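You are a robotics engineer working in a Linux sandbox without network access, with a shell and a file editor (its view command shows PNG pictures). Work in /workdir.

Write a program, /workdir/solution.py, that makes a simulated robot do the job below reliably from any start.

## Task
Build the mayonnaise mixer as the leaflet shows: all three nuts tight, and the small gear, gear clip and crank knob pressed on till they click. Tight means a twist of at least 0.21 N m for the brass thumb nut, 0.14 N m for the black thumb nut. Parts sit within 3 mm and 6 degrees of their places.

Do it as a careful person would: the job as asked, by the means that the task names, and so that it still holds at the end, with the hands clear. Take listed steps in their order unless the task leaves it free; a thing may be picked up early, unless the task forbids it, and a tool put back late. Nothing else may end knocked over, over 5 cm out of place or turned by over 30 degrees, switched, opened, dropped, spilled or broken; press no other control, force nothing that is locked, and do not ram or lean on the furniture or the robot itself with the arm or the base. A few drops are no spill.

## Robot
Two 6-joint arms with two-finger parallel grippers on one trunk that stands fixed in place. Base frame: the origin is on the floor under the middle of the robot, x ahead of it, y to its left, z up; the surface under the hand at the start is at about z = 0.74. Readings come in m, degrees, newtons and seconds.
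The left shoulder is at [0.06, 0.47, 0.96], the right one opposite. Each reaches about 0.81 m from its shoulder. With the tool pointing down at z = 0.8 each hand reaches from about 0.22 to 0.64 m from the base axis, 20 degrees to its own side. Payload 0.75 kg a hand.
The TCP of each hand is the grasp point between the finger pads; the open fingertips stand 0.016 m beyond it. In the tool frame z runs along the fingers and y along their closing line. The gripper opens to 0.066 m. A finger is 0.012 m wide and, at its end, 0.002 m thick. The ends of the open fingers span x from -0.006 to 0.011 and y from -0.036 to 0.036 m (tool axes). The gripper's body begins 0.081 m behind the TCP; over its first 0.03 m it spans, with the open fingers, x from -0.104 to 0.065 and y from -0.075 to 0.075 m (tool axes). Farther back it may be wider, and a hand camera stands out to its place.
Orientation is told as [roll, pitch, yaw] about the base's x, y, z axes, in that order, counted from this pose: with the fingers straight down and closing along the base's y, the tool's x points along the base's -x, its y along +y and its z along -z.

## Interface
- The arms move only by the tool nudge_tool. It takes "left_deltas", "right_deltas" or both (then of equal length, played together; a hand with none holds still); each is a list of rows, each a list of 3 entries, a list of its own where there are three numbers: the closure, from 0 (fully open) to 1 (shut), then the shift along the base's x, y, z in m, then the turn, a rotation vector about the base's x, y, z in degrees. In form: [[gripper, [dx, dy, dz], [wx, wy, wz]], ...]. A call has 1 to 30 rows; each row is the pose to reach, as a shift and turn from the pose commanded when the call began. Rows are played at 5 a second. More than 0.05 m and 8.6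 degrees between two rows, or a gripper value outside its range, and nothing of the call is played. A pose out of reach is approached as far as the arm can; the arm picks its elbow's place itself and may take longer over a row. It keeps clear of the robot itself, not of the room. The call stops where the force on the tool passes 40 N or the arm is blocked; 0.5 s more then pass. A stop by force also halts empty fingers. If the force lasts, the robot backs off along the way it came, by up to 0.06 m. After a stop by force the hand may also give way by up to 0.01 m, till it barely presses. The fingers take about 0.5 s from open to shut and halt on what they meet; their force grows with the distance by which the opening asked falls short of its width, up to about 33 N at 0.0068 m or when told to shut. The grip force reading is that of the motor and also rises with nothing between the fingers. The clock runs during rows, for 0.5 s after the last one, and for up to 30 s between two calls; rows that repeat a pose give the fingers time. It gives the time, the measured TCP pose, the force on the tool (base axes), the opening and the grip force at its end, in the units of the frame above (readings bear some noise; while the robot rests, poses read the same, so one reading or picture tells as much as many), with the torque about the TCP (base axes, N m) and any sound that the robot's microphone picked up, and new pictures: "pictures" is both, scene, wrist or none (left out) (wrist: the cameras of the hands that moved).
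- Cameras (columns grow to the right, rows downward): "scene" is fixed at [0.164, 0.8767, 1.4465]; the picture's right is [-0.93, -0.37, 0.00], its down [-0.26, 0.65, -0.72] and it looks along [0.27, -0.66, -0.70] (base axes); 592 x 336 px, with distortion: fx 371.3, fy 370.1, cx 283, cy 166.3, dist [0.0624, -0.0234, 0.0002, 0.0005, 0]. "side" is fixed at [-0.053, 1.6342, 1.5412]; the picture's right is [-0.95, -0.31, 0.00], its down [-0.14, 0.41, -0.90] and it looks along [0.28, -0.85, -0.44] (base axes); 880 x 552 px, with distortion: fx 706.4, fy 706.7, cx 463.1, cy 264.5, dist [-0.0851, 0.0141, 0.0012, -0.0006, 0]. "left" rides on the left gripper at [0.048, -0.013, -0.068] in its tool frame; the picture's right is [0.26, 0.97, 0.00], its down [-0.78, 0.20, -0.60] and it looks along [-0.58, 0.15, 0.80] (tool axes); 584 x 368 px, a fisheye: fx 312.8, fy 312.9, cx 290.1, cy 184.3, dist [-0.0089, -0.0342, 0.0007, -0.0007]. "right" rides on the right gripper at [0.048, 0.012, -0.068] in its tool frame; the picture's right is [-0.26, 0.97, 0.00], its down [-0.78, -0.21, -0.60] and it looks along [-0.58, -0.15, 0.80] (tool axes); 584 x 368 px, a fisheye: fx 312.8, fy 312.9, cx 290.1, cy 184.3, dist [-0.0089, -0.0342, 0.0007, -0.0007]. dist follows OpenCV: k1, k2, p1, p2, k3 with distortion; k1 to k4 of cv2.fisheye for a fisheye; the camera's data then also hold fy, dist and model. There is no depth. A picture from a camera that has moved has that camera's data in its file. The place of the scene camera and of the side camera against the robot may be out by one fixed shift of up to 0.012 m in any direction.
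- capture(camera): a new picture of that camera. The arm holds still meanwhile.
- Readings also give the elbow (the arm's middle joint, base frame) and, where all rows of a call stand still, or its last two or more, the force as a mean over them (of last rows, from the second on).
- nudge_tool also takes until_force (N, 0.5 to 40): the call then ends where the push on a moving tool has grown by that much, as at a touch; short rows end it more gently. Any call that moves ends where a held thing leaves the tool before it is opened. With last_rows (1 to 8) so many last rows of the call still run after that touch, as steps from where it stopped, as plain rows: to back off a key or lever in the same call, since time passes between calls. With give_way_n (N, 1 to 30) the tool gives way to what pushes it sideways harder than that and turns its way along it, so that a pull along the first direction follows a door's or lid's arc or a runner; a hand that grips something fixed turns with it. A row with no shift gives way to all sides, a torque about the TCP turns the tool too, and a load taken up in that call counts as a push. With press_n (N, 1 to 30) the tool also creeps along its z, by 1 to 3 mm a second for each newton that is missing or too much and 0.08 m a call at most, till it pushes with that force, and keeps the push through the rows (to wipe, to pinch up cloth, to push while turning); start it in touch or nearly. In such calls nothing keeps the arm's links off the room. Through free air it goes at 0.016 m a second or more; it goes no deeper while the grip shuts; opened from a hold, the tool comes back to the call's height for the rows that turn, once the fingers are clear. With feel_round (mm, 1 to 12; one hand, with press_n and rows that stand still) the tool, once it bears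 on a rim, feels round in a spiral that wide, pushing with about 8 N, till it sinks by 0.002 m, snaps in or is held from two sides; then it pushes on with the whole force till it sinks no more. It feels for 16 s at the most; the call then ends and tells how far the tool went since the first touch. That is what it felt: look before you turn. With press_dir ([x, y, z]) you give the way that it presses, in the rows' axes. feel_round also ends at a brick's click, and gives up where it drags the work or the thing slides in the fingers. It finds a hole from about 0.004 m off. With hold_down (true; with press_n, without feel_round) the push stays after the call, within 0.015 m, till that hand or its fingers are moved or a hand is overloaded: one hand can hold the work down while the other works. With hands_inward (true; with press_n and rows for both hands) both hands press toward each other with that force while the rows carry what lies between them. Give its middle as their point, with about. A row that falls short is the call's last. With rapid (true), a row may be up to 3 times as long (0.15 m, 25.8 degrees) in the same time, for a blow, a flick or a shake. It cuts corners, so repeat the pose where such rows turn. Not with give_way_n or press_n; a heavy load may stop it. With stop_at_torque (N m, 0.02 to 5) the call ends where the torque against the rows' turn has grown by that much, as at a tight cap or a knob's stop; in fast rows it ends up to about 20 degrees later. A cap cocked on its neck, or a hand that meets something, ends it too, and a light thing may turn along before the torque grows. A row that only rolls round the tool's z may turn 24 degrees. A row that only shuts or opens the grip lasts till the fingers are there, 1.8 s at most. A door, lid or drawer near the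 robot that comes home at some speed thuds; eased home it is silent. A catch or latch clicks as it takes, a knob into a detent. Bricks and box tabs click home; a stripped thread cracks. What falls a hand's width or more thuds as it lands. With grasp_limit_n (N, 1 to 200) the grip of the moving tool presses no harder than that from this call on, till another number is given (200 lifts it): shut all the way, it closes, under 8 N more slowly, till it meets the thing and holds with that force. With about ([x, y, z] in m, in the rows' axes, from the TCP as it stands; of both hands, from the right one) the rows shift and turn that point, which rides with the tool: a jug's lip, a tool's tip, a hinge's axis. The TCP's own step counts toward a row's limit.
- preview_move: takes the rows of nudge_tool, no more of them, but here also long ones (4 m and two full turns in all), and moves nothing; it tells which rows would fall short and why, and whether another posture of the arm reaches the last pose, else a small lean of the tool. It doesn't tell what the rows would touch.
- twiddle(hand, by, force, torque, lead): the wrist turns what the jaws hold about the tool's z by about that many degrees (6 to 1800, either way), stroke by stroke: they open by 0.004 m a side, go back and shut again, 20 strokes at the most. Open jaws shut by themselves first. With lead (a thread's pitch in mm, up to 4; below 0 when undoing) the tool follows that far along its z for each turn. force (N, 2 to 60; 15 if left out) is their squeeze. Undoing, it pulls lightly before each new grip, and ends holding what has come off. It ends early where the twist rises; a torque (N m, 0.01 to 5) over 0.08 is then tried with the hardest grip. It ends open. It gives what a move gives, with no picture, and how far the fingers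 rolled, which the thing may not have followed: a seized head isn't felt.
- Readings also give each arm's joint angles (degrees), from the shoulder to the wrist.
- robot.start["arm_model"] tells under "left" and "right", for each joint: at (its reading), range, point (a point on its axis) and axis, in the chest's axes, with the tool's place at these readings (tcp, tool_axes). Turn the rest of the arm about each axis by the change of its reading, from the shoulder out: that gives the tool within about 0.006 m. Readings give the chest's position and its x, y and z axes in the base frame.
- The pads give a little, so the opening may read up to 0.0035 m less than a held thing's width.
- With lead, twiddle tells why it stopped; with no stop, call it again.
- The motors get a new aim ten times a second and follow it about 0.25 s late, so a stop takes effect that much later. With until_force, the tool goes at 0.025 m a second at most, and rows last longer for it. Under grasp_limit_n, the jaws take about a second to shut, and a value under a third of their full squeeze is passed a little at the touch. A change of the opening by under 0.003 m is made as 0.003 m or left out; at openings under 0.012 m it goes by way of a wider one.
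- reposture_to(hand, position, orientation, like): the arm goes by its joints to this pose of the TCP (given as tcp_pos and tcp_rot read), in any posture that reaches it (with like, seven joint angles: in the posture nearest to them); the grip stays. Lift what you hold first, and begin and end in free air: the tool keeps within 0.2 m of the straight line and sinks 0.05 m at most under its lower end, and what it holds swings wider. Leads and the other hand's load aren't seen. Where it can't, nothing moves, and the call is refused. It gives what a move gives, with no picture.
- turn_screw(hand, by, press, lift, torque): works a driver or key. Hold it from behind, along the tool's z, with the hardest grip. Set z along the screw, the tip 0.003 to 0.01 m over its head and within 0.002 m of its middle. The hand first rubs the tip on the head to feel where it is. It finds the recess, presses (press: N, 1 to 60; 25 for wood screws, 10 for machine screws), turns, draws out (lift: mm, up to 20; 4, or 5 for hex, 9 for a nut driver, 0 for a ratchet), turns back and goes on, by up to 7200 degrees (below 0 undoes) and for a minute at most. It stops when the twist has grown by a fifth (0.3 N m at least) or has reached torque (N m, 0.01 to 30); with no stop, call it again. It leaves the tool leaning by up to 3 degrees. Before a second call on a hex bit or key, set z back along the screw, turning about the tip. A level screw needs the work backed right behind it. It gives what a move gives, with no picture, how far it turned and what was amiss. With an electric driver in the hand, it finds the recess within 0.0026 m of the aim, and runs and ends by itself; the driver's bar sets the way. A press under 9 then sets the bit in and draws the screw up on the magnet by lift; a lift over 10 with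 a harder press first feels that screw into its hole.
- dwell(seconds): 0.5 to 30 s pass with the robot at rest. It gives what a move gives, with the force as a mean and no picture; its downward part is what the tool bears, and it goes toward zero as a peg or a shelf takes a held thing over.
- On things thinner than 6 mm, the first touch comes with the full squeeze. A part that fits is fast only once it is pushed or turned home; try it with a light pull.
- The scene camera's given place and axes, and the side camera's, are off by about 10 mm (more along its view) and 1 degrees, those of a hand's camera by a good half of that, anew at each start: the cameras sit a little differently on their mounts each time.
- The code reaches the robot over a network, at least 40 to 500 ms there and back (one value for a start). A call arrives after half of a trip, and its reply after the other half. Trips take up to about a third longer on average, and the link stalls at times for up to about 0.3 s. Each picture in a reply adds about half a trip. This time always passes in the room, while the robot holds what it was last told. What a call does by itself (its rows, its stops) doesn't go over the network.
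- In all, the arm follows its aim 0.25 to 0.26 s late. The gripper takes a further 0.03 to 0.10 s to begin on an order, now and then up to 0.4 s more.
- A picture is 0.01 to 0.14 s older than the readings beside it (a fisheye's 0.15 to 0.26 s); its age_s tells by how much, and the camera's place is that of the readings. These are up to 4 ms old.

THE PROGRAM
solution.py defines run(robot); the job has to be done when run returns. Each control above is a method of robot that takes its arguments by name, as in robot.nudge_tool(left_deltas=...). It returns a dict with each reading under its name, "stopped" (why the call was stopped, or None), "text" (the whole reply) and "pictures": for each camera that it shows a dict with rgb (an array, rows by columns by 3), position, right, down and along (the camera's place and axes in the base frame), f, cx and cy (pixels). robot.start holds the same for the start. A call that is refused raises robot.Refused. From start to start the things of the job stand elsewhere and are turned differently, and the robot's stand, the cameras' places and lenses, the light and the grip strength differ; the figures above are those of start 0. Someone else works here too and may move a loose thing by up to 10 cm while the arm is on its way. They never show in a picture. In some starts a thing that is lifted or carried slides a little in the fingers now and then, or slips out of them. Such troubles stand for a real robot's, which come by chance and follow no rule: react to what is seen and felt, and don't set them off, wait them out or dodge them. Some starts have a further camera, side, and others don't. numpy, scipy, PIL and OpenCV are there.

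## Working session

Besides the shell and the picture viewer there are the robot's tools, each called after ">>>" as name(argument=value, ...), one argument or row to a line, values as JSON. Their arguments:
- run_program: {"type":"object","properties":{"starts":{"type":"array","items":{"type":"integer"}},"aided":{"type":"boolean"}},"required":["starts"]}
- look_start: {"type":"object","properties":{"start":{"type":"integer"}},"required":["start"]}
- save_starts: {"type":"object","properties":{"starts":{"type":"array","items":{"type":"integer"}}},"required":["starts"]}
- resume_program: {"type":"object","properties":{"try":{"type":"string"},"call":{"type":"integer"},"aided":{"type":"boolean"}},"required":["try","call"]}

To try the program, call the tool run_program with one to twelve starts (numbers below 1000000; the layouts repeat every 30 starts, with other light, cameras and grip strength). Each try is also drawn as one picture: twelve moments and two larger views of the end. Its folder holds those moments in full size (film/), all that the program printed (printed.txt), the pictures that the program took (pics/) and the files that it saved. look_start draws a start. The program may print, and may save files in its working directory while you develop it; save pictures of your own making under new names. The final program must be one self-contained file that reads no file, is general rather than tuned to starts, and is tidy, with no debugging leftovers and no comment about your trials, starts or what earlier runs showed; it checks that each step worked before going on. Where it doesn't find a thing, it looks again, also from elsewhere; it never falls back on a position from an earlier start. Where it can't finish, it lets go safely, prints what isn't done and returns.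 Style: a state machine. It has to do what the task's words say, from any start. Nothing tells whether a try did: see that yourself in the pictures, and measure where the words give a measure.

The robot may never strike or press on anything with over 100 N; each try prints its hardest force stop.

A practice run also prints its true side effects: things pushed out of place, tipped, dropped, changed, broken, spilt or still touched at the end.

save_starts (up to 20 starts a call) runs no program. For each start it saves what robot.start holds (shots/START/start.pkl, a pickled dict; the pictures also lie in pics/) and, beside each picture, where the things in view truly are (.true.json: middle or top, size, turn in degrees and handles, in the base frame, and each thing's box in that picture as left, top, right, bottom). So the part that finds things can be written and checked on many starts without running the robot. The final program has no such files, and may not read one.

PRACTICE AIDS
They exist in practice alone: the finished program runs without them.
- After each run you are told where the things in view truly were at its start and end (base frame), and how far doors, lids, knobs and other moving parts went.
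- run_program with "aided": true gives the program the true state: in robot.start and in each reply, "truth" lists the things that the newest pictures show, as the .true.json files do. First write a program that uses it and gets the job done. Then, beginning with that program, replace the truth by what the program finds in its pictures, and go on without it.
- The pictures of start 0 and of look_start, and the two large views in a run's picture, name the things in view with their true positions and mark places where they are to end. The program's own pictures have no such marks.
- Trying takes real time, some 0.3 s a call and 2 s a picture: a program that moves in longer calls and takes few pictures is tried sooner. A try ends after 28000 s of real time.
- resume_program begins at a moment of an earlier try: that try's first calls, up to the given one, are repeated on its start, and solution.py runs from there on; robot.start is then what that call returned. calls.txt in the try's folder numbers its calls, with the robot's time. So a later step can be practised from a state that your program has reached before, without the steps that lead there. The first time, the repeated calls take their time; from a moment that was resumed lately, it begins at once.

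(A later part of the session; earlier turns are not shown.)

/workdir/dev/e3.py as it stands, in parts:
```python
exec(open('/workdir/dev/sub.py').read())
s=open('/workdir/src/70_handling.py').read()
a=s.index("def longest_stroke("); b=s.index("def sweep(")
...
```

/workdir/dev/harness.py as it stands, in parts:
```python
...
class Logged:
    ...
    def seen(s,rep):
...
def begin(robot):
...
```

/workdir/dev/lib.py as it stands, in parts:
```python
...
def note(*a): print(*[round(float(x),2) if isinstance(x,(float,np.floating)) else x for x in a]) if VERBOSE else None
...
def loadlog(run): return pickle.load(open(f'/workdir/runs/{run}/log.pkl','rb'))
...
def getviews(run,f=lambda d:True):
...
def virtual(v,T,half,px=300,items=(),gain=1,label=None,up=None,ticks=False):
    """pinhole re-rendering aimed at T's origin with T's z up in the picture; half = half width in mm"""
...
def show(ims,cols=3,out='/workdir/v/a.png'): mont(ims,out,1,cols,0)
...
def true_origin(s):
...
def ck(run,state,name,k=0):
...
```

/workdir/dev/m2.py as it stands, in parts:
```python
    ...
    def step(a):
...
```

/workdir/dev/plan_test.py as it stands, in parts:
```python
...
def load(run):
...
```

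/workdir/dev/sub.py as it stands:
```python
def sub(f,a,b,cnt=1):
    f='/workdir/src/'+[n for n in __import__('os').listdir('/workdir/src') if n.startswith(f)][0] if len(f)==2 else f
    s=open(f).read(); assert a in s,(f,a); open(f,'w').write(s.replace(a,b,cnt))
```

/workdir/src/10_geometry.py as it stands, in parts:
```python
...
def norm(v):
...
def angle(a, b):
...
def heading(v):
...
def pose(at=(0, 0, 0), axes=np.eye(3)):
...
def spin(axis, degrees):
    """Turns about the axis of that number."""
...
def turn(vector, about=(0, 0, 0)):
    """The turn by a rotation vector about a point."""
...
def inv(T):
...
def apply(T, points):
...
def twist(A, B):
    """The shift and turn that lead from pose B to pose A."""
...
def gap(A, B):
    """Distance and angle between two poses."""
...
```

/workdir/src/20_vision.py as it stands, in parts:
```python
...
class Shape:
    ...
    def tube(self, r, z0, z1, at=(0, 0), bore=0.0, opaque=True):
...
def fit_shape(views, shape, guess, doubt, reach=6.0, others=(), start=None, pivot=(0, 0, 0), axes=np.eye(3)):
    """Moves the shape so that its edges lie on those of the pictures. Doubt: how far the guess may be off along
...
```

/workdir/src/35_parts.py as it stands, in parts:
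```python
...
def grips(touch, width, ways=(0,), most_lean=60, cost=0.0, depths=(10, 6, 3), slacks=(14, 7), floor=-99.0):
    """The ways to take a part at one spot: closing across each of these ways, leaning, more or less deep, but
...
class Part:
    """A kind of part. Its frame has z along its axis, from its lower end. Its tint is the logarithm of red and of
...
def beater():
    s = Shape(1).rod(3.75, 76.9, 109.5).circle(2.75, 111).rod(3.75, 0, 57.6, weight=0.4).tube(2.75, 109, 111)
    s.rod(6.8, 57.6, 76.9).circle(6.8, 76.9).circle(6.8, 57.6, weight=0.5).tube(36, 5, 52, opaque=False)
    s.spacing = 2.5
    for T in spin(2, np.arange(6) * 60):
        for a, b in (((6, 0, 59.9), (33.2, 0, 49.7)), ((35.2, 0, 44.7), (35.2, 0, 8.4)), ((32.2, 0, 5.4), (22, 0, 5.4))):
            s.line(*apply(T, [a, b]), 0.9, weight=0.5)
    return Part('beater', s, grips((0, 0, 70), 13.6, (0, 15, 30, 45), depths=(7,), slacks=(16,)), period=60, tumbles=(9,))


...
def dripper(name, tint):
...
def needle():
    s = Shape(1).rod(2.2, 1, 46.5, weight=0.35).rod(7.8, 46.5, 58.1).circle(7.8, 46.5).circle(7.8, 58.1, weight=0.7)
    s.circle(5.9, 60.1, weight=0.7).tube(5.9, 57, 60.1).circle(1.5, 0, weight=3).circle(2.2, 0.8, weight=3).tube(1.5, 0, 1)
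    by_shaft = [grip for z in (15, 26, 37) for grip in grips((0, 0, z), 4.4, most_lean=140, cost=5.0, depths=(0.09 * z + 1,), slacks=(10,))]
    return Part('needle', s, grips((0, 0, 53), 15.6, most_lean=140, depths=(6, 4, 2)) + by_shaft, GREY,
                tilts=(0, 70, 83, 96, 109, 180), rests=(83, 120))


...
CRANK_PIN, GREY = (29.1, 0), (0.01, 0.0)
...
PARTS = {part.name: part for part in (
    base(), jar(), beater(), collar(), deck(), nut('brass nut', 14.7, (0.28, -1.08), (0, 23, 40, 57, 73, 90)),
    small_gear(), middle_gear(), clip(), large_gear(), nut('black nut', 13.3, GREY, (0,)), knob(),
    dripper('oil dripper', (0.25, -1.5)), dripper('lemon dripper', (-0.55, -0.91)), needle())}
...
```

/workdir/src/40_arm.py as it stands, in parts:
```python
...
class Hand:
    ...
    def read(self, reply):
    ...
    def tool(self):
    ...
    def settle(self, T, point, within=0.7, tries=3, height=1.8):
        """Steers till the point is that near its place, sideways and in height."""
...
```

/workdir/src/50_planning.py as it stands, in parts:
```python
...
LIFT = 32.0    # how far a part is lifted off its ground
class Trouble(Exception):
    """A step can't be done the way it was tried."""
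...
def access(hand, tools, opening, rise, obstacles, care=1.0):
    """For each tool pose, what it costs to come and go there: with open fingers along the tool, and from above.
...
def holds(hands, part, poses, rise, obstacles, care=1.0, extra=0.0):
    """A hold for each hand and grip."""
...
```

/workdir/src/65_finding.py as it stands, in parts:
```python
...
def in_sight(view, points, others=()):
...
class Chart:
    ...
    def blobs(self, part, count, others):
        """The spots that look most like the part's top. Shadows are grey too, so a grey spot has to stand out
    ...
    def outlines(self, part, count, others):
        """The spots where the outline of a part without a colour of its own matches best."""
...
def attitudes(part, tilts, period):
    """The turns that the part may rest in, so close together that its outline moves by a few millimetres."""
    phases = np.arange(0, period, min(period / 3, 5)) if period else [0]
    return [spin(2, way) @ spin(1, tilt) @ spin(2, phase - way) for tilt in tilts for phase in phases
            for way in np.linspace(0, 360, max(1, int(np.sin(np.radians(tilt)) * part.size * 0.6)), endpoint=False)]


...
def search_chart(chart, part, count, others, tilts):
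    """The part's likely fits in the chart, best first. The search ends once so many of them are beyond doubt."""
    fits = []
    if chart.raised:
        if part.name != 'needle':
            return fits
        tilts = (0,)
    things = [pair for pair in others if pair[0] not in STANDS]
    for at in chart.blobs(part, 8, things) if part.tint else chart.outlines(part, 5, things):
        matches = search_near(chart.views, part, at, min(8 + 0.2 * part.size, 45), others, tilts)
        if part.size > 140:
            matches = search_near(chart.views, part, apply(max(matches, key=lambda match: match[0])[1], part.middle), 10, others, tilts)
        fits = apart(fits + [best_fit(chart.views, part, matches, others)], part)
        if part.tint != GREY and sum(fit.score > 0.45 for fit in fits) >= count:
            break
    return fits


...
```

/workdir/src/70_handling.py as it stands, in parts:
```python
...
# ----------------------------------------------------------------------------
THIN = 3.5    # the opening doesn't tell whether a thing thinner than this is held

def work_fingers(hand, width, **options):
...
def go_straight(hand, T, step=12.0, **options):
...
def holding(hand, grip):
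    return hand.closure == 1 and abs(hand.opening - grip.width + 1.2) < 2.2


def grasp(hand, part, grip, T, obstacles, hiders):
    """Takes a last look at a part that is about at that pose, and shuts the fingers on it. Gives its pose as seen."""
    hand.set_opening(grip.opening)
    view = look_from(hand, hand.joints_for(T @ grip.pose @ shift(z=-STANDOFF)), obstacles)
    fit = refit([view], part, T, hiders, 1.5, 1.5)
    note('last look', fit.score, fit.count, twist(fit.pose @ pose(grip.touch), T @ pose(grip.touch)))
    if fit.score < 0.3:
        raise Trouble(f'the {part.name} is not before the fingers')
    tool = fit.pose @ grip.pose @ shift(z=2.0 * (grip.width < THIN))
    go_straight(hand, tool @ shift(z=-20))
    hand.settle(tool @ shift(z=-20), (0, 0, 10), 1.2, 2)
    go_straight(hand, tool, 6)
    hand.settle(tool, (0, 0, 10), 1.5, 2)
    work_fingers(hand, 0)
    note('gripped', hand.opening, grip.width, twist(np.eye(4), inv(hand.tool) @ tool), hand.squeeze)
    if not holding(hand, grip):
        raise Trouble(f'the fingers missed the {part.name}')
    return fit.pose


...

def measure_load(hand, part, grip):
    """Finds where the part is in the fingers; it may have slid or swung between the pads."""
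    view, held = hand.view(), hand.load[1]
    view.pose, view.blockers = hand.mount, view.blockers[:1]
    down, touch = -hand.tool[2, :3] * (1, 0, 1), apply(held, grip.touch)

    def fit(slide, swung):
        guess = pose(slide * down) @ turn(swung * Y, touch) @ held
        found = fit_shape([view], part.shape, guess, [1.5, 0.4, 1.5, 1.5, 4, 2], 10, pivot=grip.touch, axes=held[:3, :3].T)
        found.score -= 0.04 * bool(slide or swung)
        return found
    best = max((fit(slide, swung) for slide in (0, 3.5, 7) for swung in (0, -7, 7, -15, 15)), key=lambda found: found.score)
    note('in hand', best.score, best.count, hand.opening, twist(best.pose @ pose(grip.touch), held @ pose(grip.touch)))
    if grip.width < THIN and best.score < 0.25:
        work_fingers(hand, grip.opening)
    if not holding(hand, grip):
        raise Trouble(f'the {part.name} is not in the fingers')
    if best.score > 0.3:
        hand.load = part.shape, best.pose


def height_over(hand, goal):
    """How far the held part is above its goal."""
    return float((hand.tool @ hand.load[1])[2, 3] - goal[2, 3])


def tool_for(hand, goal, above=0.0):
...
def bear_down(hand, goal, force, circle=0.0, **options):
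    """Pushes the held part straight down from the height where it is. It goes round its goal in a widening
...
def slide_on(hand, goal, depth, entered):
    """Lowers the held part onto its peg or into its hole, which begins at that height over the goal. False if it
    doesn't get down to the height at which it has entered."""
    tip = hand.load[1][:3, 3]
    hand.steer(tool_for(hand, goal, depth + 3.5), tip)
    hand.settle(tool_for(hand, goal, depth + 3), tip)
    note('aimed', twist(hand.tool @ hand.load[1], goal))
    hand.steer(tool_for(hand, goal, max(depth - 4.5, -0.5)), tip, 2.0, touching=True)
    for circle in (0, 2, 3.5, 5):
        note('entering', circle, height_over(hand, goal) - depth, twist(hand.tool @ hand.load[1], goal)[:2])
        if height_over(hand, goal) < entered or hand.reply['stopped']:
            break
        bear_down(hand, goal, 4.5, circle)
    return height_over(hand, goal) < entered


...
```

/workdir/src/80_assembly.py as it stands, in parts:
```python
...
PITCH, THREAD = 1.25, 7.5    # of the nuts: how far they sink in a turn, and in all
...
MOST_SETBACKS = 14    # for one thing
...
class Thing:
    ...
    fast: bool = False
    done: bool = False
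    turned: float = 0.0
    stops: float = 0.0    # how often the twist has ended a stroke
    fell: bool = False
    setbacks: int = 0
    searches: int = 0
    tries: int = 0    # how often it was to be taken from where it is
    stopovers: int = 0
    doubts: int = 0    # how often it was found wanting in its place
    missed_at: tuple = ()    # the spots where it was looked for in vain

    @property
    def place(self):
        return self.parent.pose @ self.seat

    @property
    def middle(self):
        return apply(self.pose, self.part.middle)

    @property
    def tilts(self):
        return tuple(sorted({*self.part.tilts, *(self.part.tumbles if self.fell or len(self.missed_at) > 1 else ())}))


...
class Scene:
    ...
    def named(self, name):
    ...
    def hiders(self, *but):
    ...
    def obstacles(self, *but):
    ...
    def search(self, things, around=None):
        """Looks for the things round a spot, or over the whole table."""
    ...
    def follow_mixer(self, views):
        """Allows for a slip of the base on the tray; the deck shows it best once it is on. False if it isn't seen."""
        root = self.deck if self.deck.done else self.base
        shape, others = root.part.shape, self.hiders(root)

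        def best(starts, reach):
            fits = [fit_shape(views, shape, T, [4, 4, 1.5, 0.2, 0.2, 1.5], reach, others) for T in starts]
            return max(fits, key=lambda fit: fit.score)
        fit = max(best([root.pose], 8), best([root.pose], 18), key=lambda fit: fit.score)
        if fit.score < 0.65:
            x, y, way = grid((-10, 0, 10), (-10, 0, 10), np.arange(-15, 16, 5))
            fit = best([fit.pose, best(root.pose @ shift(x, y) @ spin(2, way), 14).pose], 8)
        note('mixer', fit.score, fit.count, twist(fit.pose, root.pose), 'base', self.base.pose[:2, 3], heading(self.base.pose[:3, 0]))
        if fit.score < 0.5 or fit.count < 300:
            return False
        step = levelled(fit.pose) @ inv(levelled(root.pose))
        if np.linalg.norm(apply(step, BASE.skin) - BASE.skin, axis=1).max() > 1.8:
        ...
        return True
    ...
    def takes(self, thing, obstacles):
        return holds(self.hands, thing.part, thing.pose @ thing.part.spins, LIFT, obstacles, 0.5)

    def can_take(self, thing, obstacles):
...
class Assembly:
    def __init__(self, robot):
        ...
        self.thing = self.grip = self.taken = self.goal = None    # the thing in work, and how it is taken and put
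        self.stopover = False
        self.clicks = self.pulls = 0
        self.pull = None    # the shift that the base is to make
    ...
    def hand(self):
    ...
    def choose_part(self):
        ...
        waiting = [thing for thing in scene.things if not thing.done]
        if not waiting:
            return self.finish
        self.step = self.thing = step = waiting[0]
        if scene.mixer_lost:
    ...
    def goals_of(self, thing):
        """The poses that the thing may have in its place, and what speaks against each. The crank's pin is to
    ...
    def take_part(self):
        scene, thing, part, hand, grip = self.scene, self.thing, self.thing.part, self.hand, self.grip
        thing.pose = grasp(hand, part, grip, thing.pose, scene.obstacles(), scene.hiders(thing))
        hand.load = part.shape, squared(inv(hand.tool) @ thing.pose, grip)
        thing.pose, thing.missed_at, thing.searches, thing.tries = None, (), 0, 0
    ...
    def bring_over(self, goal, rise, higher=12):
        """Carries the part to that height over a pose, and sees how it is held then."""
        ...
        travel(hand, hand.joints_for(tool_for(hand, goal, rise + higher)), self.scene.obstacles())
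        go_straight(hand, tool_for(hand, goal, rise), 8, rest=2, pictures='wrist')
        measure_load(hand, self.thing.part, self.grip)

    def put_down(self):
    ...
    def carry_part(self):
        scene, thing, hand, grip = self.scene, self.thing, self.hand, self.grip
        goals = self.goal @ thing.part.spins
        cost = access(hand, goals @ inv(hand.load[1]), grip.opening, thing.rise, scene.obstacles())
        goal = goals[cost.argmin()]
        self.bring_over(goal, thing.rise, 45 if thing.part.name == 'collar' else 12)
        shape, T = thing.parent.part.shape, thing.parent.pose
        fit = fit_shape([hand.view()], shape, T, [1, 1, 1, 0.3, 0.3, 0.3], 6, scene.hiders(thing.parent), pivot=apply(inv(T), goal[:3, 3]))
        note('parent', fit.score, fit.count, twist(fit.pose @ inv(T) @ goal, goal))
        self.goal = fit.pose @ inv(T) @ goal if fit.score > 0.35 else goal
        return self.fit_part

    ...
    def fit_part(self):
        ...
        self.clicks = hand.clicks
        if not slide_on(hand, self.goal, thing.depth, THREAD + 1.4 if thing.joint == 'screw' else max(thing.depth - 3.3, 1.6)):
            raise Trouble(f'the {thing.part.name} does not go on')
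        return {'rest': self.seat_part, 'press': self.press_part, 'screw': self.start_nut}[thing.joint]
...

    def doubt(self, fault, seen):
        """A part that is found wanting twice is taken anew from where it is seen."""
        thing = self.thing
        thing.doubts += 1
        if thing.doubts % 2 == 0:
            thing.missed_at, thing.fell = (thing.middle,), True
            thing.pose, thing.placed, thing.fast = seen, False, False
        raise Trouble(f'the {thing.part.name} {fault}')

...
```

```bash
cd /workdir; cp -r src old/src_g; cat > /tmp/e.py <<'EOF'
exec(open('/workdir/dev/sub.py').read())
sub('70',"THIN = 3.5    # the opening doesn't tell whether a thing thinner than this is held","THIN = 6.0    # the fingers reach a little further for a thing thinner than this")
sub('70',"abs(hand.opening - grip.width + 1.2) < 2.2","-3.4 < hand.opening - grip.width < 1.8")
sub('70','''    hand.settle(tool, (0, 0, 10), 1.5, 2)
    work_fingers(hand, 0)
    note('gripped\'''','''    hand.settle(tool, (0, 0, 10), 1.5, 2)
    if norm(apply(tool, (0, 0, 10)) - apply(hand.tool, (0, 0, 10))) > 5:
        raise Trouble(f'the fingers are held up at the {part.name}')
    work_fingers(hand, 0)
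    note('gripped\'''')
a=open('/workdir/src/70_handling.py').read(); i=a.index('def measure_load'); j=a.index('def height_over')
open('/workdir/src/70_handling.py','w').write(a[:i]+'''def measure_load(hand, part, grip):
    """Finds where the part is in the fingers; it may have slid or swung between the pads. Gives how far, at most,
    it is from where it was thought to be."""
    if not holding(hand, grip):
        raise Trouble(f'the {part.name} is not in the fingers')
    view, held = hand.view(), hand.load[1]
    view.pose, view.blockers = hand.mount, view.blockers[:1]
    down, touch = -hand.tool[2, :3] * (1, 0, 1), apply(held, grip.touch)

    def fit(slide, swung):
        guess = pose(slide * down) @ turn(swung * Y, touch) @ held
        found = fit_shape([view], part.shape, guess, [1.5, 0.4, 1.5, 1.0, 4, 1.5], 10, pivot=grip.touch, axes=held[:3, :3].T)
        found.score -= np.dot(gap(found.pose @ pose(grip.touch), held @ pose(grip.touch)), (0.008, 0.006))
        return found
    best = max((fit(slide, swung) for slide in (0, 3.5, 7) for swung in (0, -7, 7, -15, 15)), key=lambda found: found.score)
    note('in hand', best.score, best.count, hand.opening, twist(best.pose @ pose(grip.touch), held @ pose(grip.touch)))
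    if best.score > 0.27:
        hand.load = part.shape, best.pose
    return np.linalg.norm(apply(hand.load[1], part.shape.skin) - apply(held, part.shape.skin), axis=1).max()


'''+a[j:])
sub('70','''        if height_over(hand, goal) < entered or hand.reply['stopped']:
            break
        bear_down(hand, goal, 4.5, circle)
    return height_over(hand, goal) < entered
''','''        if height_over(hand, goal) < entered - 0.6 * (circle < 3) or hand.reply['stopped']:
            break
        bear_down(hand, goal, 4.5, circle)
    return height_over(hand, goal) < entered and norm((apply(hand.tool, tip) - goal[:3, 3])[:2]) < 6
''')
sub('35','''    by_shaft = [grip for z in (15, 26, 37) for grip in grips((0, 0, z), 4.4, most_lean=140, cost=5.0, depths=(0.09 * z + 1,), slacks=(10,))]
''','''    by_shaft = [grip for z in (15, 26, 37) for grip in grips((0, 0, z), 4.4, most_lean=140, cost=5.0, depths=(0.09 * z + 1,), slacks=(10,))]
''')
sub('80','''        go_straight(hand, tool_for(hand, goal, rise), 8, rest=2, pictures='wrist')
        measure_load(hand, self.thing.part, self.grip)
''','''        for _ in range(3):
            go_straight(hand, tool_for(hand, goal, rise), 8, rest=2, pictures='wrist')
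            if measure_load(hand, self.thing.part, self.grip) < 3:
                break
''')
sub('80','''        goals = self.goal @ thing.part.spins
        cost = access(hand, goals @ inv(hand.load[1]), grip.opening, thing.rise, scene.obstacles())
        goal = goals[cost.argmin()]
        self.bring_over(goal, thing.rise, 45 if thing.part.name == 'collar' else 12)
        shape, T = thing.parent.part.shape, thing.parent.pose
        fit = fit_shape([hand.view()], shape, T, [1, 1, 1, 0.3, 0.3, 0.3], 6, scene.hiders(thing.parent), pivot=apply(inv(T), goal[:3, 3]))
        note('parent', fit.score, fit.count, twist(fit.pose @ inv(T) @ goal, goal))
        self.goal = fit.pose @ inv(T) @ goal if fit.score > 0.35 else goal
''','''        (goals, extra), parent = self.goals_of(thing), thing.parent
        cost = access(hand, goals @ inv(hand.load[1]), grip.opening, thing.rise, scene.obstacles()) + extra
        seat = inv(parent.pose) @ goals[cost.argmin()]
        self.bring_over(parent.pose @ seat, thing.rise, 45 if thing.part.name == 'collar' else 12)
        if thing.misfits:
            scene.follow_mixer([hand.view()])
        fit = fit_shape([hand.view()], parent.part.shape, parent.pose, [1, 1, 0.3, 0.3, 0.3, 0.3], 6, scene.hiders(parent), pivot=seat[:3, 3])
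        note('parent', fit.score, fit.count, twist(fit.pose @ seat, parent.pose @ seat))
        self.goal = (fit.pose if fit.score > 0.35 else parent.pose) @ seat
''')
sub('80','''        if not slide_on(hand, self.goal, thing.depth, THREAD + 1.4 if thing.joint == 'screw' else max(thing.depth - 3.3, 1.6)):
''','''        entered = THREAD + 1.4 if thing.joint == 'screw' else max(thing.depth - 3.3, 1.6)
        if not slide_on(hand, self.goal, thing.depth, entered + min(0.4 * thing.misfits, 1.2)):
            thing.misfits += 1
''')
sub('80','''    stopovers: int = 0
''','''    stopovers: int = 0
    misfits: int = 0    # how often it didn't go on
''')
sub('80','''    missed_at: tuple = ()    # the spots where it was looked for in vain
''','''    missed_at: tuple = ()    # the spots where it was looked for in vain
    missed_by: tuple = ()    # the tool poses in which the fingers failed to take it
''')
sub('80','''        return holds(self.hands, thing.part, thing.pose @ thing.part.spins, LIFT, obstacles, 0.5)
''','''        """The holds that take the thing. One that is like a failed one costs more."""
        poses = thing.pose @ thing.part.spins
        tools = poses @ np.array([grip.pose for grip in thing.part.grips])[:, None]
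        alike = sum((np.abs(tools[..., :3, 1] @ T[:3, 1]) > 0.92) & (tools[..., :3, 2] @ T[:3, 2] > 0.96) for T in thing.missed_by)
        return holds(self.hands, thing.part, poses, LIFT, obstacles, 0.5, 1.5 * alike)
''')
sub('80','''        thing.pose = grasp(hand, part, grip, thing.pose, scene.obstacles(), scene.hiders(thing))
''','''        thing.missed_by += thing.pose @ grip.pose,
        thing.pose = grasp(hand, part, grip, thing.pose, scene.obstacles(), scene.hiders(thing))
''')
sub('80','''        measure_load(hand, part, grip)
        return self.put_down''','''        measure_load(hand, part, grip)
        thing.missed_by = ()
        return self.put_down''')
sub('80',"fit.score < 0.5 or fit.count < 300","fit.score < 0.5 or fit.count < 130")
sub('80','''        """A part that is found wanting twice is taken anew from where it is seen."""
        thing = self.thing
        thing.doubts += 1
        if thing.doubts % 2 == 0:
            thing.missed_at, thing.fell = (thing.middle,), True
            thing.pose, thing.placed, thing.fast = seen, False, False
''','''        """Has the mixer looked at anew, and a needle's dripper. A part that is found wanting twice is taken anew
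        from where it is seen, and so is the needle that it held."""
        scene, thing = self.scene, self.thing
        thing.doubts += 1
        scene.mixer_lost = thing is not scene.deck
        if thing.part.name == 'needle':
            thing.parent.done = False
        if thing.doubts % 2 == 0:
            for lost in [thing] + [other for other in scene.things if other.parent is thing and other.placed]:
                lost.missed_at, lost.fell = (lost.middle,), True
                lost.pose, lost.placed, lost.fast, lost.done = seen if lost is thing else None, False, False, False
''')
sub('80','''        if not waiting:
            return self.finish
''','''        if not waiting:
            return self.finish if self.inspected else self.inspect
''')
sub('80','''        self.stopover = False
        self.clicks''','''        self.stopover = self.inspected = False
        self.clicks''')
sub('80','''    def doubt(self, fault, seen):''','''    def inspect(self):
        """The first needle stands loose while the second goes in beside it, so it is checked once more."""
        self.inspected, self.scene.named('needle').done = True, False
        return self.choose_part

    def doubt(self, fault, seen):''')
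EOF
python3 /tmp/e.py; grep -n "def gap" -A6 src/10_geometry.py; grep -n "held up\|'gripped'" runs/026_start*/log.txt | awk '{print}' | python3 -c "
import sys,re,numpy as np
R=[]
for l in sys.stdin:
    m=re.search(r'gripped (\S+) (\S+) \[(.*)\]',l)
    v=np.array(m[3].split(),float); R.append(v)
    if np.linalg.norm(v[:3])>3.3: print(l.strip()[:150])
print(len(R))"
```

```text
103:def gap(A, B):
104-    """Distance and angle between two poses."""
105-    step = twist(A, B)
106-    return norm(step[:3]), norm(step[3:])
107-
108-
109-def grid(*values):
0
```

```bash
cd /workdir; cat > /tmp/e.py <<'EOF'
exec(open('/workdir/dev/sub.py').read())
sub('35','''    return Part('needle', s, grips((0, 0, 53), 15.6, most_lean=140, depths=(6, 4, 2)) + by_shaft, GREY,
                tilts=(0, 70, 83, 96, 109, 180), rests=(83, 120))
''','''    by_head = grips((0, 0, 53), 15.6, most_lean=140, depths=(6, 4, 2))
    for grip in by_head:
        grip.cost += 1.5 * (grip.lean < -55)    # the camera wouldn't see the tip
    return Part('needle', s, by_head + by_shaft, GREY, tilts=(0, 70, 83, 96, 109, 180), rests=(83, 120))
''')
EOF
python3 /tmp/e.py; grep -n "gripped" runs/02[46]_start*/log.txt | python3 -c "
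import sys,re,numpy as np
R=[]
for l in sys.stdin:
    m=re.search(r'gripped (\S+) (\S+) \[(.*)\]',l)
    v=np.array(m[3].split(),float); R.append(v)
    if np.linalg.norm(v[:3])>3.3: print(l.strip()[:150])
print(len(R))"; cat dev/find_test.py; grep -n "beater" runs/026_start72/log.txt | cut -c1-200 | head -40
```

```text
runs/024_start58/log.txt:71:[52 184s cpu90] gripped 3.2 4 [ 4.41  1.71  2.31  0.21  1.12 -0.52] 32.9
runs/024_start60/log.txt:76:[52 188s cpu87] gripped 3.4 4 [-1.92 -0.77 -2.58  0.04  0.04  0.49] 23.9
runs/024_start60/log.txt:97:[74 235s cpu89] gripped 12.7 13.6 [-1.76  1.83  2.65 -0.39 -0.23 -0.07] 24.2
runs/024_start60/log.txt:348:[455 1151s cpu109] gripped 16.0 16.8 [-4.56 -0.55 -0.9   0.49 -1.5  -0.04] 23.7
runs/024_start61/log.txt:386:[477 1087s cpu117] gripped 25.3 26.6 [-3.28  1.08 -2.27  0.34  0.34 -0.38] 31.1
runs/024_start61/log.txt:650:[850 1794s cpu158] gripped 3.2 3.2 [ 0.48  2.67 -2.96 -0.11  0.12 -0.12] 31.8
runs/024_start67/log.txt:73:[52 181s cpu87] gripped 2.4 4 [-3.22 -0.93 -4.44 -0.19 -0.83  0.44] 33.4
runs/024_start67/log.txt:524:[650 1496s cpu127] gripped 30.6 23 [ 2.58  5.08  0.19  0.51 -1.03  0.35] 33.1
runs/026_start66/log.txt:647:[744 1835s cpu216] gripped 14.4 15.6 [-1.69 -2.49  1.42  0.56 -0.22 -0.27] 30.1
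runs/026_start68/log.txt:445:[478 1447s cpu367] gripped 0.0 29.4 [-0.75 -6.34 -4.5   0.26 -0.58  0.17] 25.9
runs/026_start68/log.txt:592:[640 2052s cpu630] gripped 15.7 17 [-2.78 -2.29  0.98 -0.    0.06  0.14] 33.1
runs/026_start68/log.txt:993:[1067 3593s cpu1032] gripped 0.0 15.6 [ 1.75 -7.61 -3.12  0.82  0.48 -0.28] 24.0
runs/026_start74/log.txt:215:[227 641s cpu135] gripped 28.6 29.4 [-1.91 -2.08  2.78  0.04  0.66 -0.26] 24.5
runs/026_start81/log.txt:566:[639 1656s cpu166] gripped 0.0 15.6 [ 9.64 -4.88 -7.69  1.01  1.33  0.24] 23.9
424
"""find_test.py runs... : the survey's finding, offline, against the truth; saves runs/X/job.pkl"""
exec(open('/workdir/dev/lib.py').read())
claims=[]
def note(*a):
    if a[0]=='claim': claims.append(a)
for run in sys.argv[1:]:
    st=int(run.split('start')[1]); O=true_origin(st); log=loadlog(run); claims.clear(); t0=time.time()
    job=ck(run,'survey','') if int(run[:3])>23 else restore(sorted(glob.glob(f'runs/{run}/ck/*.pkl'),key=lambda f:int(os.path.basename(f)[:-4]))[0])[0]; scene=job.scene
    vs=getviews(run,lambda d:d['tag']=='survey' or isinstance(d['tag'],tuple) and d['tag'][0]=='survey')
    for v in vs: v.hand=[h for h in scene.hands if h.name==v.d['cam']][0]; v.cast=v.hand.cast
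    scene.things=kit(); scene.base,scene.deck=scene.named('base'),scene.named('deck'); scene.mixer_lost=False; job.pulls=0; scene.look_over=lambda *a: vs; scene.search=lambda *a: None; job.survey(); del scene.look_over, scene.search; out=[]
    for th in scene.things[1:]:
        if th.pose is None: out.append('MISSING '+th.part.name); continue
        c=apply(th.pose,(0,0,th.part.shape.skin[:,2].max()/2)); ts=[t for cl in log['calls'] for t in cl['rep'].get('truth',[]) if t['name']==TRUE.get(th.part.name,th.part.name)]
        t=min(ts,key=lambda t:norm(np.array(t['centre'])*1000-O-c)); d=norm(np.array(t['centre'])*1000-O-c); a=angle(th.pose[:3,2],Z)
        if th.part.name!='deck' and (d>7 or abs(a-t['tilt'])>12): out.append(f"{th.part.name} off {d:.0f} tilt {a:.0f}/{t['tilt']}")
    job.step=scene.things[0]
    with open(f'runs/{run}/job.pkl','wb') as f: _P(f).dump(job)
    print(st,f'{time.time()-t0:.0f}s','weak:',*[f'{c[1]} {c[2]:.2f}' for c in claims if c[4] and c[2]<0.47],'| false:',*[f'{c[1]} {c[2]:.2f}{c[3][:2].astype(int)}' for c in claims if not c[4] and c[2]>0.3],'|',*out,flush=True)
54:[42 124s cpu111] claim beater 0.25 [-167.04  137.16   57.38] True
84:[65 195s cpu140] STATE look_at_part beater
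85:[67 209s cpu140] spot beater 0.13 964 [-3.12  2.03 -2.15] 4.72 0.11
86:[67 209s cpu140] SETBACK the beater is not where it was
87:[67 209s cpu140] STATE recover beater
88:[67 209s cpu140] STATE choose_part beater
89:[67 209s cpu140] STATE search_part beater
90:[71 220s cpu156] claim beater 0.34 [-166.19  341.7    57.39] True
91:[71 220s cpu156] claim beater 0.21 [-207.04  173.41   45.31] False
92:[71 220s cpu156] claim beater 0.21 [12.98 62.8  79.99] False
93:[71 220s cpu156] STATE look_at_part beater
94:[73 241s cpu156] spot beater 0.24 1002 [ 3.6   6.91 -0.92] 3.04 -1.0
95:[73 241s cpu156] SETBACK the beater is not where it was
96:[73 241s cpu156] STATE recover beater
97:[73 241s cpu156] STATE choose_part beater
98:[73 241s cpu156] STATE search_part beater
99:[101 318s cpu263] SETBACK the beater is not to be seen
100:[101 318s cpu263] STATE recover beater
101:[101 318s cpu263] STATE choose_part beater
102:[101 318s cpu263] STATE search_part beater
106:[106 364s cpu292] SETBACK the beater is not to be seen
107:[106 364s cpu292] STATE recover beater
108:[106 364s cpu292] STATE choose_part beater
109:[106 364s cpu292] STATE search_part beater
111:[134 466s cpu345] claim beater 0.55 [ 65.62 781.37  45.33] True
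112:[134 466s cpu345] STATE look_at_part beater
113:[137 507s cpu346] spot beater 0.11 1130 [7.88 2.36 2.35] 15.01 -0.16
114:[137 507s cpu346] SETBACK the beater is not where it was
115:[137 507s cpu346] STATE recover beater
116:[137 507s cpu346] STATE choose_part beater
117:[137 507s cpu346] STATE search_part beater
118:[141 519s cpu370] claim beater 0.24 [-85.78 920.82  47.86] True
119:[141 519s cpu370] claim beater 0.21 [210.57 805.71  45.36] False
120:[141 519s cpu370] claim beater 0.21 [ 98.49 819.25  45.36] False
121:[141 519s cpu370] claim beater 0.2 [176.37 825.95  45.46] False
122:[141 519s cpu370] STATE look_at_part beater
123:[143 549s cpu371] spot beater 0.13 857 [-11.78  -5.15   0.59] 18.85 -0.68
124:[143 549s cpu371] SETBACK the beater is not where it was
125:[143 549s cpu371] STATE give_up beater
126:[143 549s cpu371] SKIPPED beater
```

```bash
cd /workdir; export OMP_NUM_THREADS=1 OPENBLAS_NUM_THREADS=1; (python3 dev/find_test.py 026_start64 026_start65 026_start66 026_start69 026_start70 026_start71 > /tmp/f1.txt 2>&1 &) ; cat > dev/t2.py <<'EOF'
exec(open('/workdir/dev/lib.py').read())
L=loadlog('026_start72'); O=true_origin(72); last=None
for c in L['calls'][:70]:
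    for t in c['rep'].get('truth',[]):
        if t['name']=='beater':
            s=((np.array(t['centre'])*1000-O).round().tolist(),t['tilt'],t['yaw'])
            if s!=last: print(c['n'],c['rep']['t'],s,(np.array(c['rep']['left_tcp_pos'])*1000-O).round(),(np.array(c['rep']['right_tcp_pos'])*1000-O).round()); last=s
for s in range(30):
    for f in glob.glob(f'shots/{s}/pics/*.true.json'):
        ts=[t for t in json.load(open(f))['things'] if t['name']=='beater']
        if ts: print(s,(np.array(ts[0]['centre'])*1000-true_origin(s)).round(),ts[0]['tilt'],end=' | '); break
EOF
python3 dev/t2.py; sed -n 1,12p runs/026_start72/log.txt | cut -c1-150
```

```text
1 2.7 ([-128.0, 212.0, 56.0], 0, 10.0) [-206.  224.  318.] [-251. -365.  395.]
36 110.2 ([-192.0, 124.0, 17.0], 104, -167.0) [-92. 168. 164.] [-261. -361.  394.]
37 112.3 ([-193.0, 123.0, 16.0], 103, -167.0) [-90. 289. 164.] [-261. -361.  394.]
0 [-129.  185.   56.] 0 | 1 [-141.  165.   56.] 0 | 2 [-135.  206.   56.] 0 | 3 [-122.  211.   56.] 0 | 4 [-79. 199.  56.] 0 | 5 [-80. 180.  56.] 0 | 6 [-128.  191.   56.] 0 | 7 [-140.  153.   56.] 0 | 8 [-114.  190.   58.] 1 | 9 [-124.  174.   56.] 0 | 10 [-136.  187.   56.] 0 | 11 [-80. 180.  56.] 0 | 12 [-128.  212.   56.] 0 | 13 [-86. 157.  56.] 0 | 14 [-104.  178.   56.] 0 | 15 [-90. 161.  56.] 0 | 16 [-80. 180.  56.] 0 | 17 [-94. 184.  56.] 0 | 18 [-140.  137.   56.] 0 | 19 [-141.  161.   56.] 0 | 20 [-105.  174.   56.] 0 | 21 [-137.  186.   56.] 0 | 22 [-80. 180.  56.] 0 | 23 [-80. 180.  56.] 0 | 24 [-53. 197.  56.] 0 | 25 [-143.  165.   56.] 0 | 26 [-151.  200.   56.] 0 | 27 [-80. 180.  56.] 0 | 28 [-116.  170.   56.] 0 | 29 [-130.  186.   56.] 0 | [0 0s cpu1] STATE get_ready base
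[2 5s cpu1] sight 0.75 1274 [ 21.15 -18.48  10.14  -1.5    2.77   3.8 ]
[2 5s cpu1] left calibration 1 0.71 [-461.34  521.13  215.      1.01    0.13   -0.2    -1.76    0.28   -3.21   -5.46    6.43   -4.26   -0.23   -0.02  
[3 11s cpu1] sight 0.73 1301 [-2.62 -5.   -1.58  0.43 -0.1   0.04]
[3 11s cpu1] left calibration 2 0.69 [-466.69  525.    215.94    1.1     0.49   -0.64   -1.82   -0.07   -1.66   -6.92    2.25   -1.53   -0.67    0.04 
[4 16s cpu2] sight 0.73 1219 [ 1.81 -0.47  1.24 -0.55  0.48 -0.11]
[4 16s cpu2] left calibration 3 0.88 [-453.24  522.79  208.45    0.69   -0.08    0.12   -2.03    0.27   -2.21   -3.05    1.58  -11.98   -0.49   -0.09 
[5 18s cpu2] sight 0.74 1278 [-0.2   0.69 -0.8  -0.12  0.06  0.05]
[5 18s cpu2] left calibration 4 0.81 [-452.88  522.8   208.21    0.68   -0.16    0.22   -2.05    0.25   -2.26   -3.06    1.54  -12.04   -0.49   -0.09 
[6 23s cpu2] sight 0.74 1240 [-1.   -0.51 -1.78  0.05 -0.28  0.1 ]
[6 23s cpu2] left calibration 5 0.89 [-453.14  522.48  207.96    0.72   -0.18    0.22   -2.05    0.26   -2.2    -3.02    1.61  -12.02   -0.48   -0.11 
[7 25s cpu2] sight 0.74 1335 [-1.44 -0.24 -1.82  0.2  -0.27 -0.02]
```

```bash
cd /workdir; export OMP_NUM_THREADS=1 OPENBLAS_NUM_THREADS=1; cat > dev/t2.py <<'EOF'
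exec(open('/workdir/dev/lib.py').read())
vs=getviews('026_start72',lambda d:28<d['n']<72)
at=np.array([-193,123,16.]); ims=[]
for v in vs:
    if in_sight(v,at[None])[0] and norm(v.pose[:3,3]-at)<330: ims.append(virtual(v,pose(at),85,340,up=X,label=f'{v.n} {norm(v.pose[:3,3]-at):.0f}'))
print(len(ims)); show(ims[:8],4)
EOF
python3 dev/t2.py
```

```text
4
```

View /workdir/v/a.png

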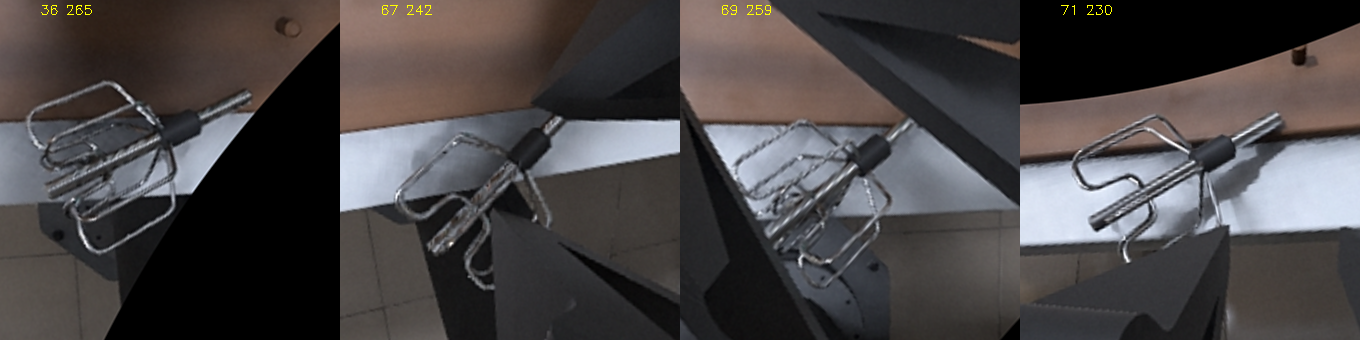

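```bash
cd /workdir; export OMP_NUM_THREADS=1 OPENBLAS_NUM_THREADS=1; cat > /tmp/e.py <<'EOF'
exec(open('/workdir/dev/sub.py').read())
sub('65','''    """The turns that the part may rest in, so close together that its outline moves by a few millimetres."""
    phases = np.arange(0, period, min(period / 3, 5)) if period else [0]
    return [spin(2, way) @ spin(1, tilt) @ spin(2, phase - way) for tilt in tilts for phase in phases
            for way in np.linspace(0, 360, max(1, int(np.sin(np.radians(tilt)) * part.size * 0.6)), endpoint=False)]
''','''    """The turns that the part may rest in, so close together that its outline moves by a few millimetres. On its
    side it lies on two teeth or wires."""
    phases = np.arange(0, period, min(period / 3, 5)) if period else np.zeros(1)
    return [spin(2, way) @ spin(1, tilt) @ spin(2, roll) for tilt in tilts
            for way in np.linspace(0, 360, max(1, int(np.sin(np.radians(tilt)) * part.size * 0.6)), endpoint=False)
            for roll in ([period / 2] if 45 < tilt < 135 else phases - way)]
''')
sub('65','''    for at in chart.blobs(part, 8, things) if part.tint else chart.outlines(part, 5, things):
''','''    spots = list(chart.blobs(part, 8, things) if part.tint else chart.outlines(part, 5, things))
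    if part.name == 'beater' and max(tilts) > 45:
        spots += list(chart.blobs(PARTS['clip'], 8, things))    # its hub looks much like the clip
    for at in spots:
''')
sub('35',".tube(36, 5, 52, opaque=False)",".tube(33.5, 5, 49, opaque=False)")
sub('35',"grips((0, 0, 70), 13.6, (0, 15, 30, 45), depths=(7,), slacks=(16,)), period=60, tumbles=(9,))","grips((0, 0, 70), 13.6, (0, 15, 30, 45), 92, depths=(7,), slacks=(16,)), period=60, tumbles=(9, 90, 102, 114))")
sub('80',"if self.fell or len(self.missed_at) > 1 else","if self.fell or len(self.missed_at) + self.searches > 2 else")
EOF
python3 /tmp/e.py; cat > dev/t2.py <<'EOF'
exec(open('/workdir/dev/lib.py').read())
run='026_start72'
for k,(a,b,around) in enumerate(((68,71,np.array([-167.,137,57])),(74,101,None))):
    job=ck(run,'search_part','beater',k); sc=job.scene; b_=sc.named('beater'); b_.fell=True
    vs=getviews(run,lambda d:a<=d['n']<=b); sc.look_over=lambda *a:vs; t0=time.time()
    sc.search([b_],around); print(time.time()-t0,b_.pose is not None and (b_.middle,angle(b_.pose[:3,2],Z),heading(b_.pose[:3,2])))
    if b_.pose is not None:
        b_.missed_by=(); print(sorted((round(h.cost,1),h.hand.name,h.grip.lean) for h in sc.takes(b_,sc.obstacles()))[:8]); pickle.dump(b_.pose,open('/tmp/b.pkl','wb'))
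EOF
python3 dev/t2.py; cat /tmp/f1.txt
```

```text
claim beater 0.63 [-191.64  120.5    18.35] True
140.22775316238403 (array([-191.64,  120.5 ,   18.35]), np.float64(103.38908692905245), np.float64(-55.48244914402158))
[(np.float64(2.0), 'right', -68), (np.float64(2.1), 'right', 60), (np.float64(2.1), 'right', 60), (np.float64(2.1), 'right', 68), (np.float64(2.2), 'right', -76), (np.float64(2.2), 'right', -68), (np.float64(2.2), 'right', 68), (np.float64(2.2), 'right', 76)]
claim beater 0.57 [-191.98  119.81   18.55] True
182.3282949924469 (array([-191.98,  119.81,   18.55]), np.float64(102.81299102259405), np.float64(-55.76327210753739))
[(np.float64(2.0), 'right', -68), (np.float64(2.1), 'right', 60), (np.float64(2.1), 'right', 60), (np.float64(2.1), 'right', 68), (np.float64(2.2), 'right', -76), (np.float64(2.2), 'right', -68), (np.float64(2.2), 'right', 68), (np.float64(2.2), 'right', 76)]
64 106s weak: | false: clip 0.52[-157  355] | brass nut off 4 tilt 20/0 middle gear off 2 tilt 9/31
65 116s weak: | false: |
66 103s weak: beater 0.46 needle 0.46 | false: small gear 0.59[ 221 -172] clip 0.52[-86 329] | knob off 9 tilt 0/0
```

```bash
cd /workdir; sleep 120; cat /tmp/f1.txt; sed -n 70,90p dev/harness.py; cat dev/m3.py | head -20; cat dev/build.py; sed -n 60,70p runs/026_start72/calls.txt | cut -c1-150
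```

```text
64 106s weak: | false: clip 0.52[-157  355] | brass nut off 4 tilt 20/0 middle gear off 2 tilt 9/31
65 116s weak: | false: |
66 103s weak: beater 0.46 needle 0.46 | false: small gear 0.59[ 221 -172] clip 0.52[-86 329] | knob off 9 tilt 0/0
69 97s weak: | false: | knob off 9 tilt 0/0
70 112s weak: needle 0.36 | false: |
71 106s weak: | false: small gear 0.47[66 91] |
    if 'RESUMES' in globals() and robot.start['t']>0:
        RESUME=min(RESUMES,key=lambda r:norm(np.subtract(r[2],list(robot.start['left_tcp_pos'])+list(robot.start['right_tcp_pos']))))
    LOG=Logged(robot,globals().get('RESUME',(0,0))[1])
    try: main(LOG)
    except Exception: note(_tb.format_exc()); print(_tb.format_exc()[-700:])
    flush()
def yaw_of(thing):
    return [t['yaw'] for t in LOG.truth.get(TRUE.get(thing.part.name,thing.part.name),[])]
exec_m1=None
MOST_SETBACKS=5
_choose=Assembly.choose_part
def choose_part(s):
    for t in s.scene.things:
        if t.part.name in ('brass nut','small gear','middle gear','clip','oil dripper','lemon dripper','needle'): t.done=True
    return _choose(s)
Assembly.choose_part=choose_part
def main(robot):
    job,state=begin(robot)
    job.run(state)
    print('Not done:',[t.part.name for t in job.scene.things if not t.done])
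"""python3 dev/build.py [main.py] [run call] : src + harness + main -> solution.py ; no args: final build"""
import sys,glob,re
src=''.join(open(f).read() for f in sorted(glob.glob('/workdir/src/[0-9]*.py')))
if len(sys.argv)>1:
    src+=open('/workdir/dev/harness.py').read()
    if len(sys.argv)>2:
        import pickle
        class U(pickle.Unpickler): pass
        L=[]
        for run,n in zip(sys.argv[2::2],sys.argv[3::2]):
            c=[c for c in pickle.load(open(f'/workdir/runs/{run}/log.pkl','rb'))['calls'] if c['n']<=int(n) and 'left_tcp_pos' in c['rep']][-1]['rep']
            L.append((f'/workdir/runs/{run}',int(n),list(c['left_tcp_pos'])+list(c['right_tcp_pos'])))
        src+=f"RESUMES={L}\n"
    src+=open(sys.argv[1]).read()
else:
    out=[]; 
    for l in src.split('\n'):
        if re.match(r'\s*(note|checkpoint)\(',l): continue
        out.append(l)
    src='\n'.join(out).rstrip()+'\n'
src="import os as _o\nfor _k in ('OMP_NUM_THREADS','OPENBLAS_NUM_THREADS'): _o.environ[_k]='1'\n"*(len(sys.argv)>1)+src
compile(src,'solution.py','exec'); open('/workdir/solution.py','w').write(src); print(len(src.split('\n')),'lines')
60 184.6 s nudge_tool
61 185.3 s nudge_tool
62 186.3 s nudge_tool
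63 187.9 s nudge_tool
64 191.3 s nudge_tool
65 195.4 s nudge_tool
66 205.2 s nudge_tool
67 208.9 s nudge_tool
68 212.7 s nudge_tool
69 215.2 s nudge_tool
70 217.5 s nudge_tool
```

```bash
cd /workdir; cat > dev/m5.py <<'EOF'
_choose=Assembly.choose_part
def choose_part(s):
    return s.finish if s.scene.named('beater').done else _choose(s)
Assembly.choose_part=choose_part; Assembly.inspected=False; MOST_SETBACKS=8
def main(robot):
    job,state=begin(robot); job.step.fell=True
    job.run(state)
EOF
python3 dev/build.py dev/m5.py 026_start72 67
```

```text
2491 lines
```

>>> resume_program(
  try="026_start72",
  call=67,
  aided=true,
)

```text
start 72: the program ran to its end; ended at 352 s after 45 calls; force stops 0; side effects: none; picture: runs/029_start72/film.png
truly, at the start (base frame, m): mixer jar middle [0.559, 0.19, 0.789], turned 155.0 degrees; beater middle [0.387, 0.16, 0.808], turned 10.0 degrees; splash collar middle [0.626, 0.357, 0.755], turned 37.0 degrees; gear deck middle [0.555, -0.302, 0.785], turned -90.0 degrees; middle gear middle [0.708, -0.278, 0.745], turned 117.0 degrees; large gear middle [0.415, -0.258, 0.763], turned 88.0 degrees; oil dripper middle [0.485, 0.32, 0.778], turned 55.0 degrees; drip needle middle [0.37, 0.246, 0.758], turned -8.0 degrees; lemon dripper middle [0.385, 0.396, 0.755], turned -178.0 degrees; drip needle middle [0.349, 0.295, 0.757], turned 164.0 degrees; brass thumb nut middle [0.382, -0.382, 0.759], turned 106.0 degrees; brass thumb nut middle [0.489, -0.446, 0.759], turned -2.0 degrees; small gear middle [0.595, -0.224, 0.762], turned -90.0 degrees; gear clip middle [0.413, -0.118, 0.759], turned 165.0 degrees; black thumb nut middle [0.39, -0.052, 0.759], turned -90.0 degrees; crank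 knob middle [0.498, 0.087, 0.763], turned 94.0 degrees
truly, at the end (base frame, m): mixer jar middle [0.514, -0.053, 0.807], turned 77.0 degrees; beater middle [0.512, -0.053, 0.831], turned -43.0 degrees; splash collar middle [0.626, 0.357, 0.755], turned 37.0 degrees; gear deck middle [0.554, -0.302, 0.785], turned -90.0 degrees; middle gear middle [0.708, -0.278, 0.745], turned 117.0 degrees; large gear middle [0.415, -0.258, 0.763], turned 88.0 degrees; oil dripper middle [0.485, 0.32, 0.778], turned 55.0 degrees; drip needle middle [0.37, 0.246, 0.758], turned -8.0 degrees; lemon dripper middle [0.385, 0.396, 0.755], turned -178.0 degrees; drip needle middle [0.349, 0.295, 0.757], turned 164.0 degrees; brass thumb nut middle [0.382, -0.382, 0.759], turned 106.0 degrees; brass thumb nut middle [0.489, -0.446, 0.759], turned -2.0 degrees; small gear middle [0.595, -0.224, 0.762], turned -90.0 degrees; gear clip middle [0.413, -0.118, 0.759], turned 165.0 degrees; black thumb nut middle [0.39, -0.052, 0.759], turned -90.0 degrees; crank knob middle [0.497, 0.083, 0.762], turned 101.0 degrees
Setback: the beater does not go home.
```

```bash
cd /workdir; cut -c1-190 runs/029_start72/log.txt | grep -v STATE | tail -50
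```

```text
[71 219s cpu117] claim beater 0.65 [-191.57  120.48   18.44] True
[73 253s cpu120] spot beater 0.61 901 [ 0.59 -0.07 -1.33] 102.75 -1.49
[73 253s cpu120] plan right 4.78 least 2.03 1.2 lean 60 [ 0.  0. 70.] 29.6
[75 266s cpu120] last look 0.61 511 [-1.76  0.08 -3.56  0.16 -0.02  0.4 ]
[79 270s cpu120] gripped 12.5 13.6 [-0.53 -0.25 -0.32  0.14 -0.07  0.14] 33.1
[80 272s cpu120] in hand 0.52 223 12.5 [ 0.44  0.39 -0.77  0.7  -0.02  0.26]
[80 272s cpu120] route 29 -5.78 14.62 21.07 16.64
[83 285s cpu121] in hand 0.58 219 12.5 [-0.46 -0.1   0.73  0.26  0.08 -0.65]
[83 285s cpu121] parent 0.46 168 [-2.78  1.48 -1.16 -0.09 -0.05 -0.  ]
[87 289s cpu121] aimed [-0.57 -0.17 24.1  -0.63 -0.11  0.12]
[88 290s cpu121] entering 0 -5.18 [-1.02 -0.66]
[89 292s cpu121] seating 3 [ 2.21  2.28 14.54  0.1  -1.33  0.72]
[90 294s cpu121] seating 6 [ 0.64  1.86 13.15 -0.61 -1.17  1.38]
[91 299s cpu121] seating 9 [ 0.4   0.68 10.72 -1.74 -1.57  1.83]
[92 305s cpu121] SETBACK the beater does not go home
[94 307s cpu121] route 29 -5.65 11.57 12.79 17.7
[97 319s cpu121] in hand 0.63 226 12.5 [ 0.75  0.22 -1.11 -0.27  1.15 -0.52]
[97 319s cpu121] parent 0.5 154 [-2.45  1.19 -1.18 -0.13 -0.11 -0.  ]
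[100 322s cpu121] aimed [ 0.05 -0.16 23.58 -0.24  0.03 -0.06]
[101 324s cpu121] entering 0 -2.14 [0.24 0.27]
[102 325s cpu121] entering 2 -7.74 [-2.62 -2.35]
[103 326s cpu121] seating 3 [-2.28 -2.12  3.23 -0.05 -0.35  0.55]
[104 328s cpu121] seating 6 [-1.4  -1.31  3.23  0.34 -1.13  0.76]
[105 334s cpu121] seating 9 [-1.72 -1.54  3.33  0.01 -1.7   1.3 ]
[111 348s cpu122] mixer 0.67 1487 [-1.24 -0.   -0.45  0.02  0.05  0.06] base [0. 0.] 0.0
[111 348s cpu122] CHECK beater 0.5 1076 [-0.75  0.6   0.65] 2.65 TRUE [-3 -1 79] z [ 21 137] tilt 3
```

```bash
cd /workdir; rm -rf old/src_g; cp -r src old/src_g; python3 dev/build.py dev/m1.py
```

```text
2497 lines
```

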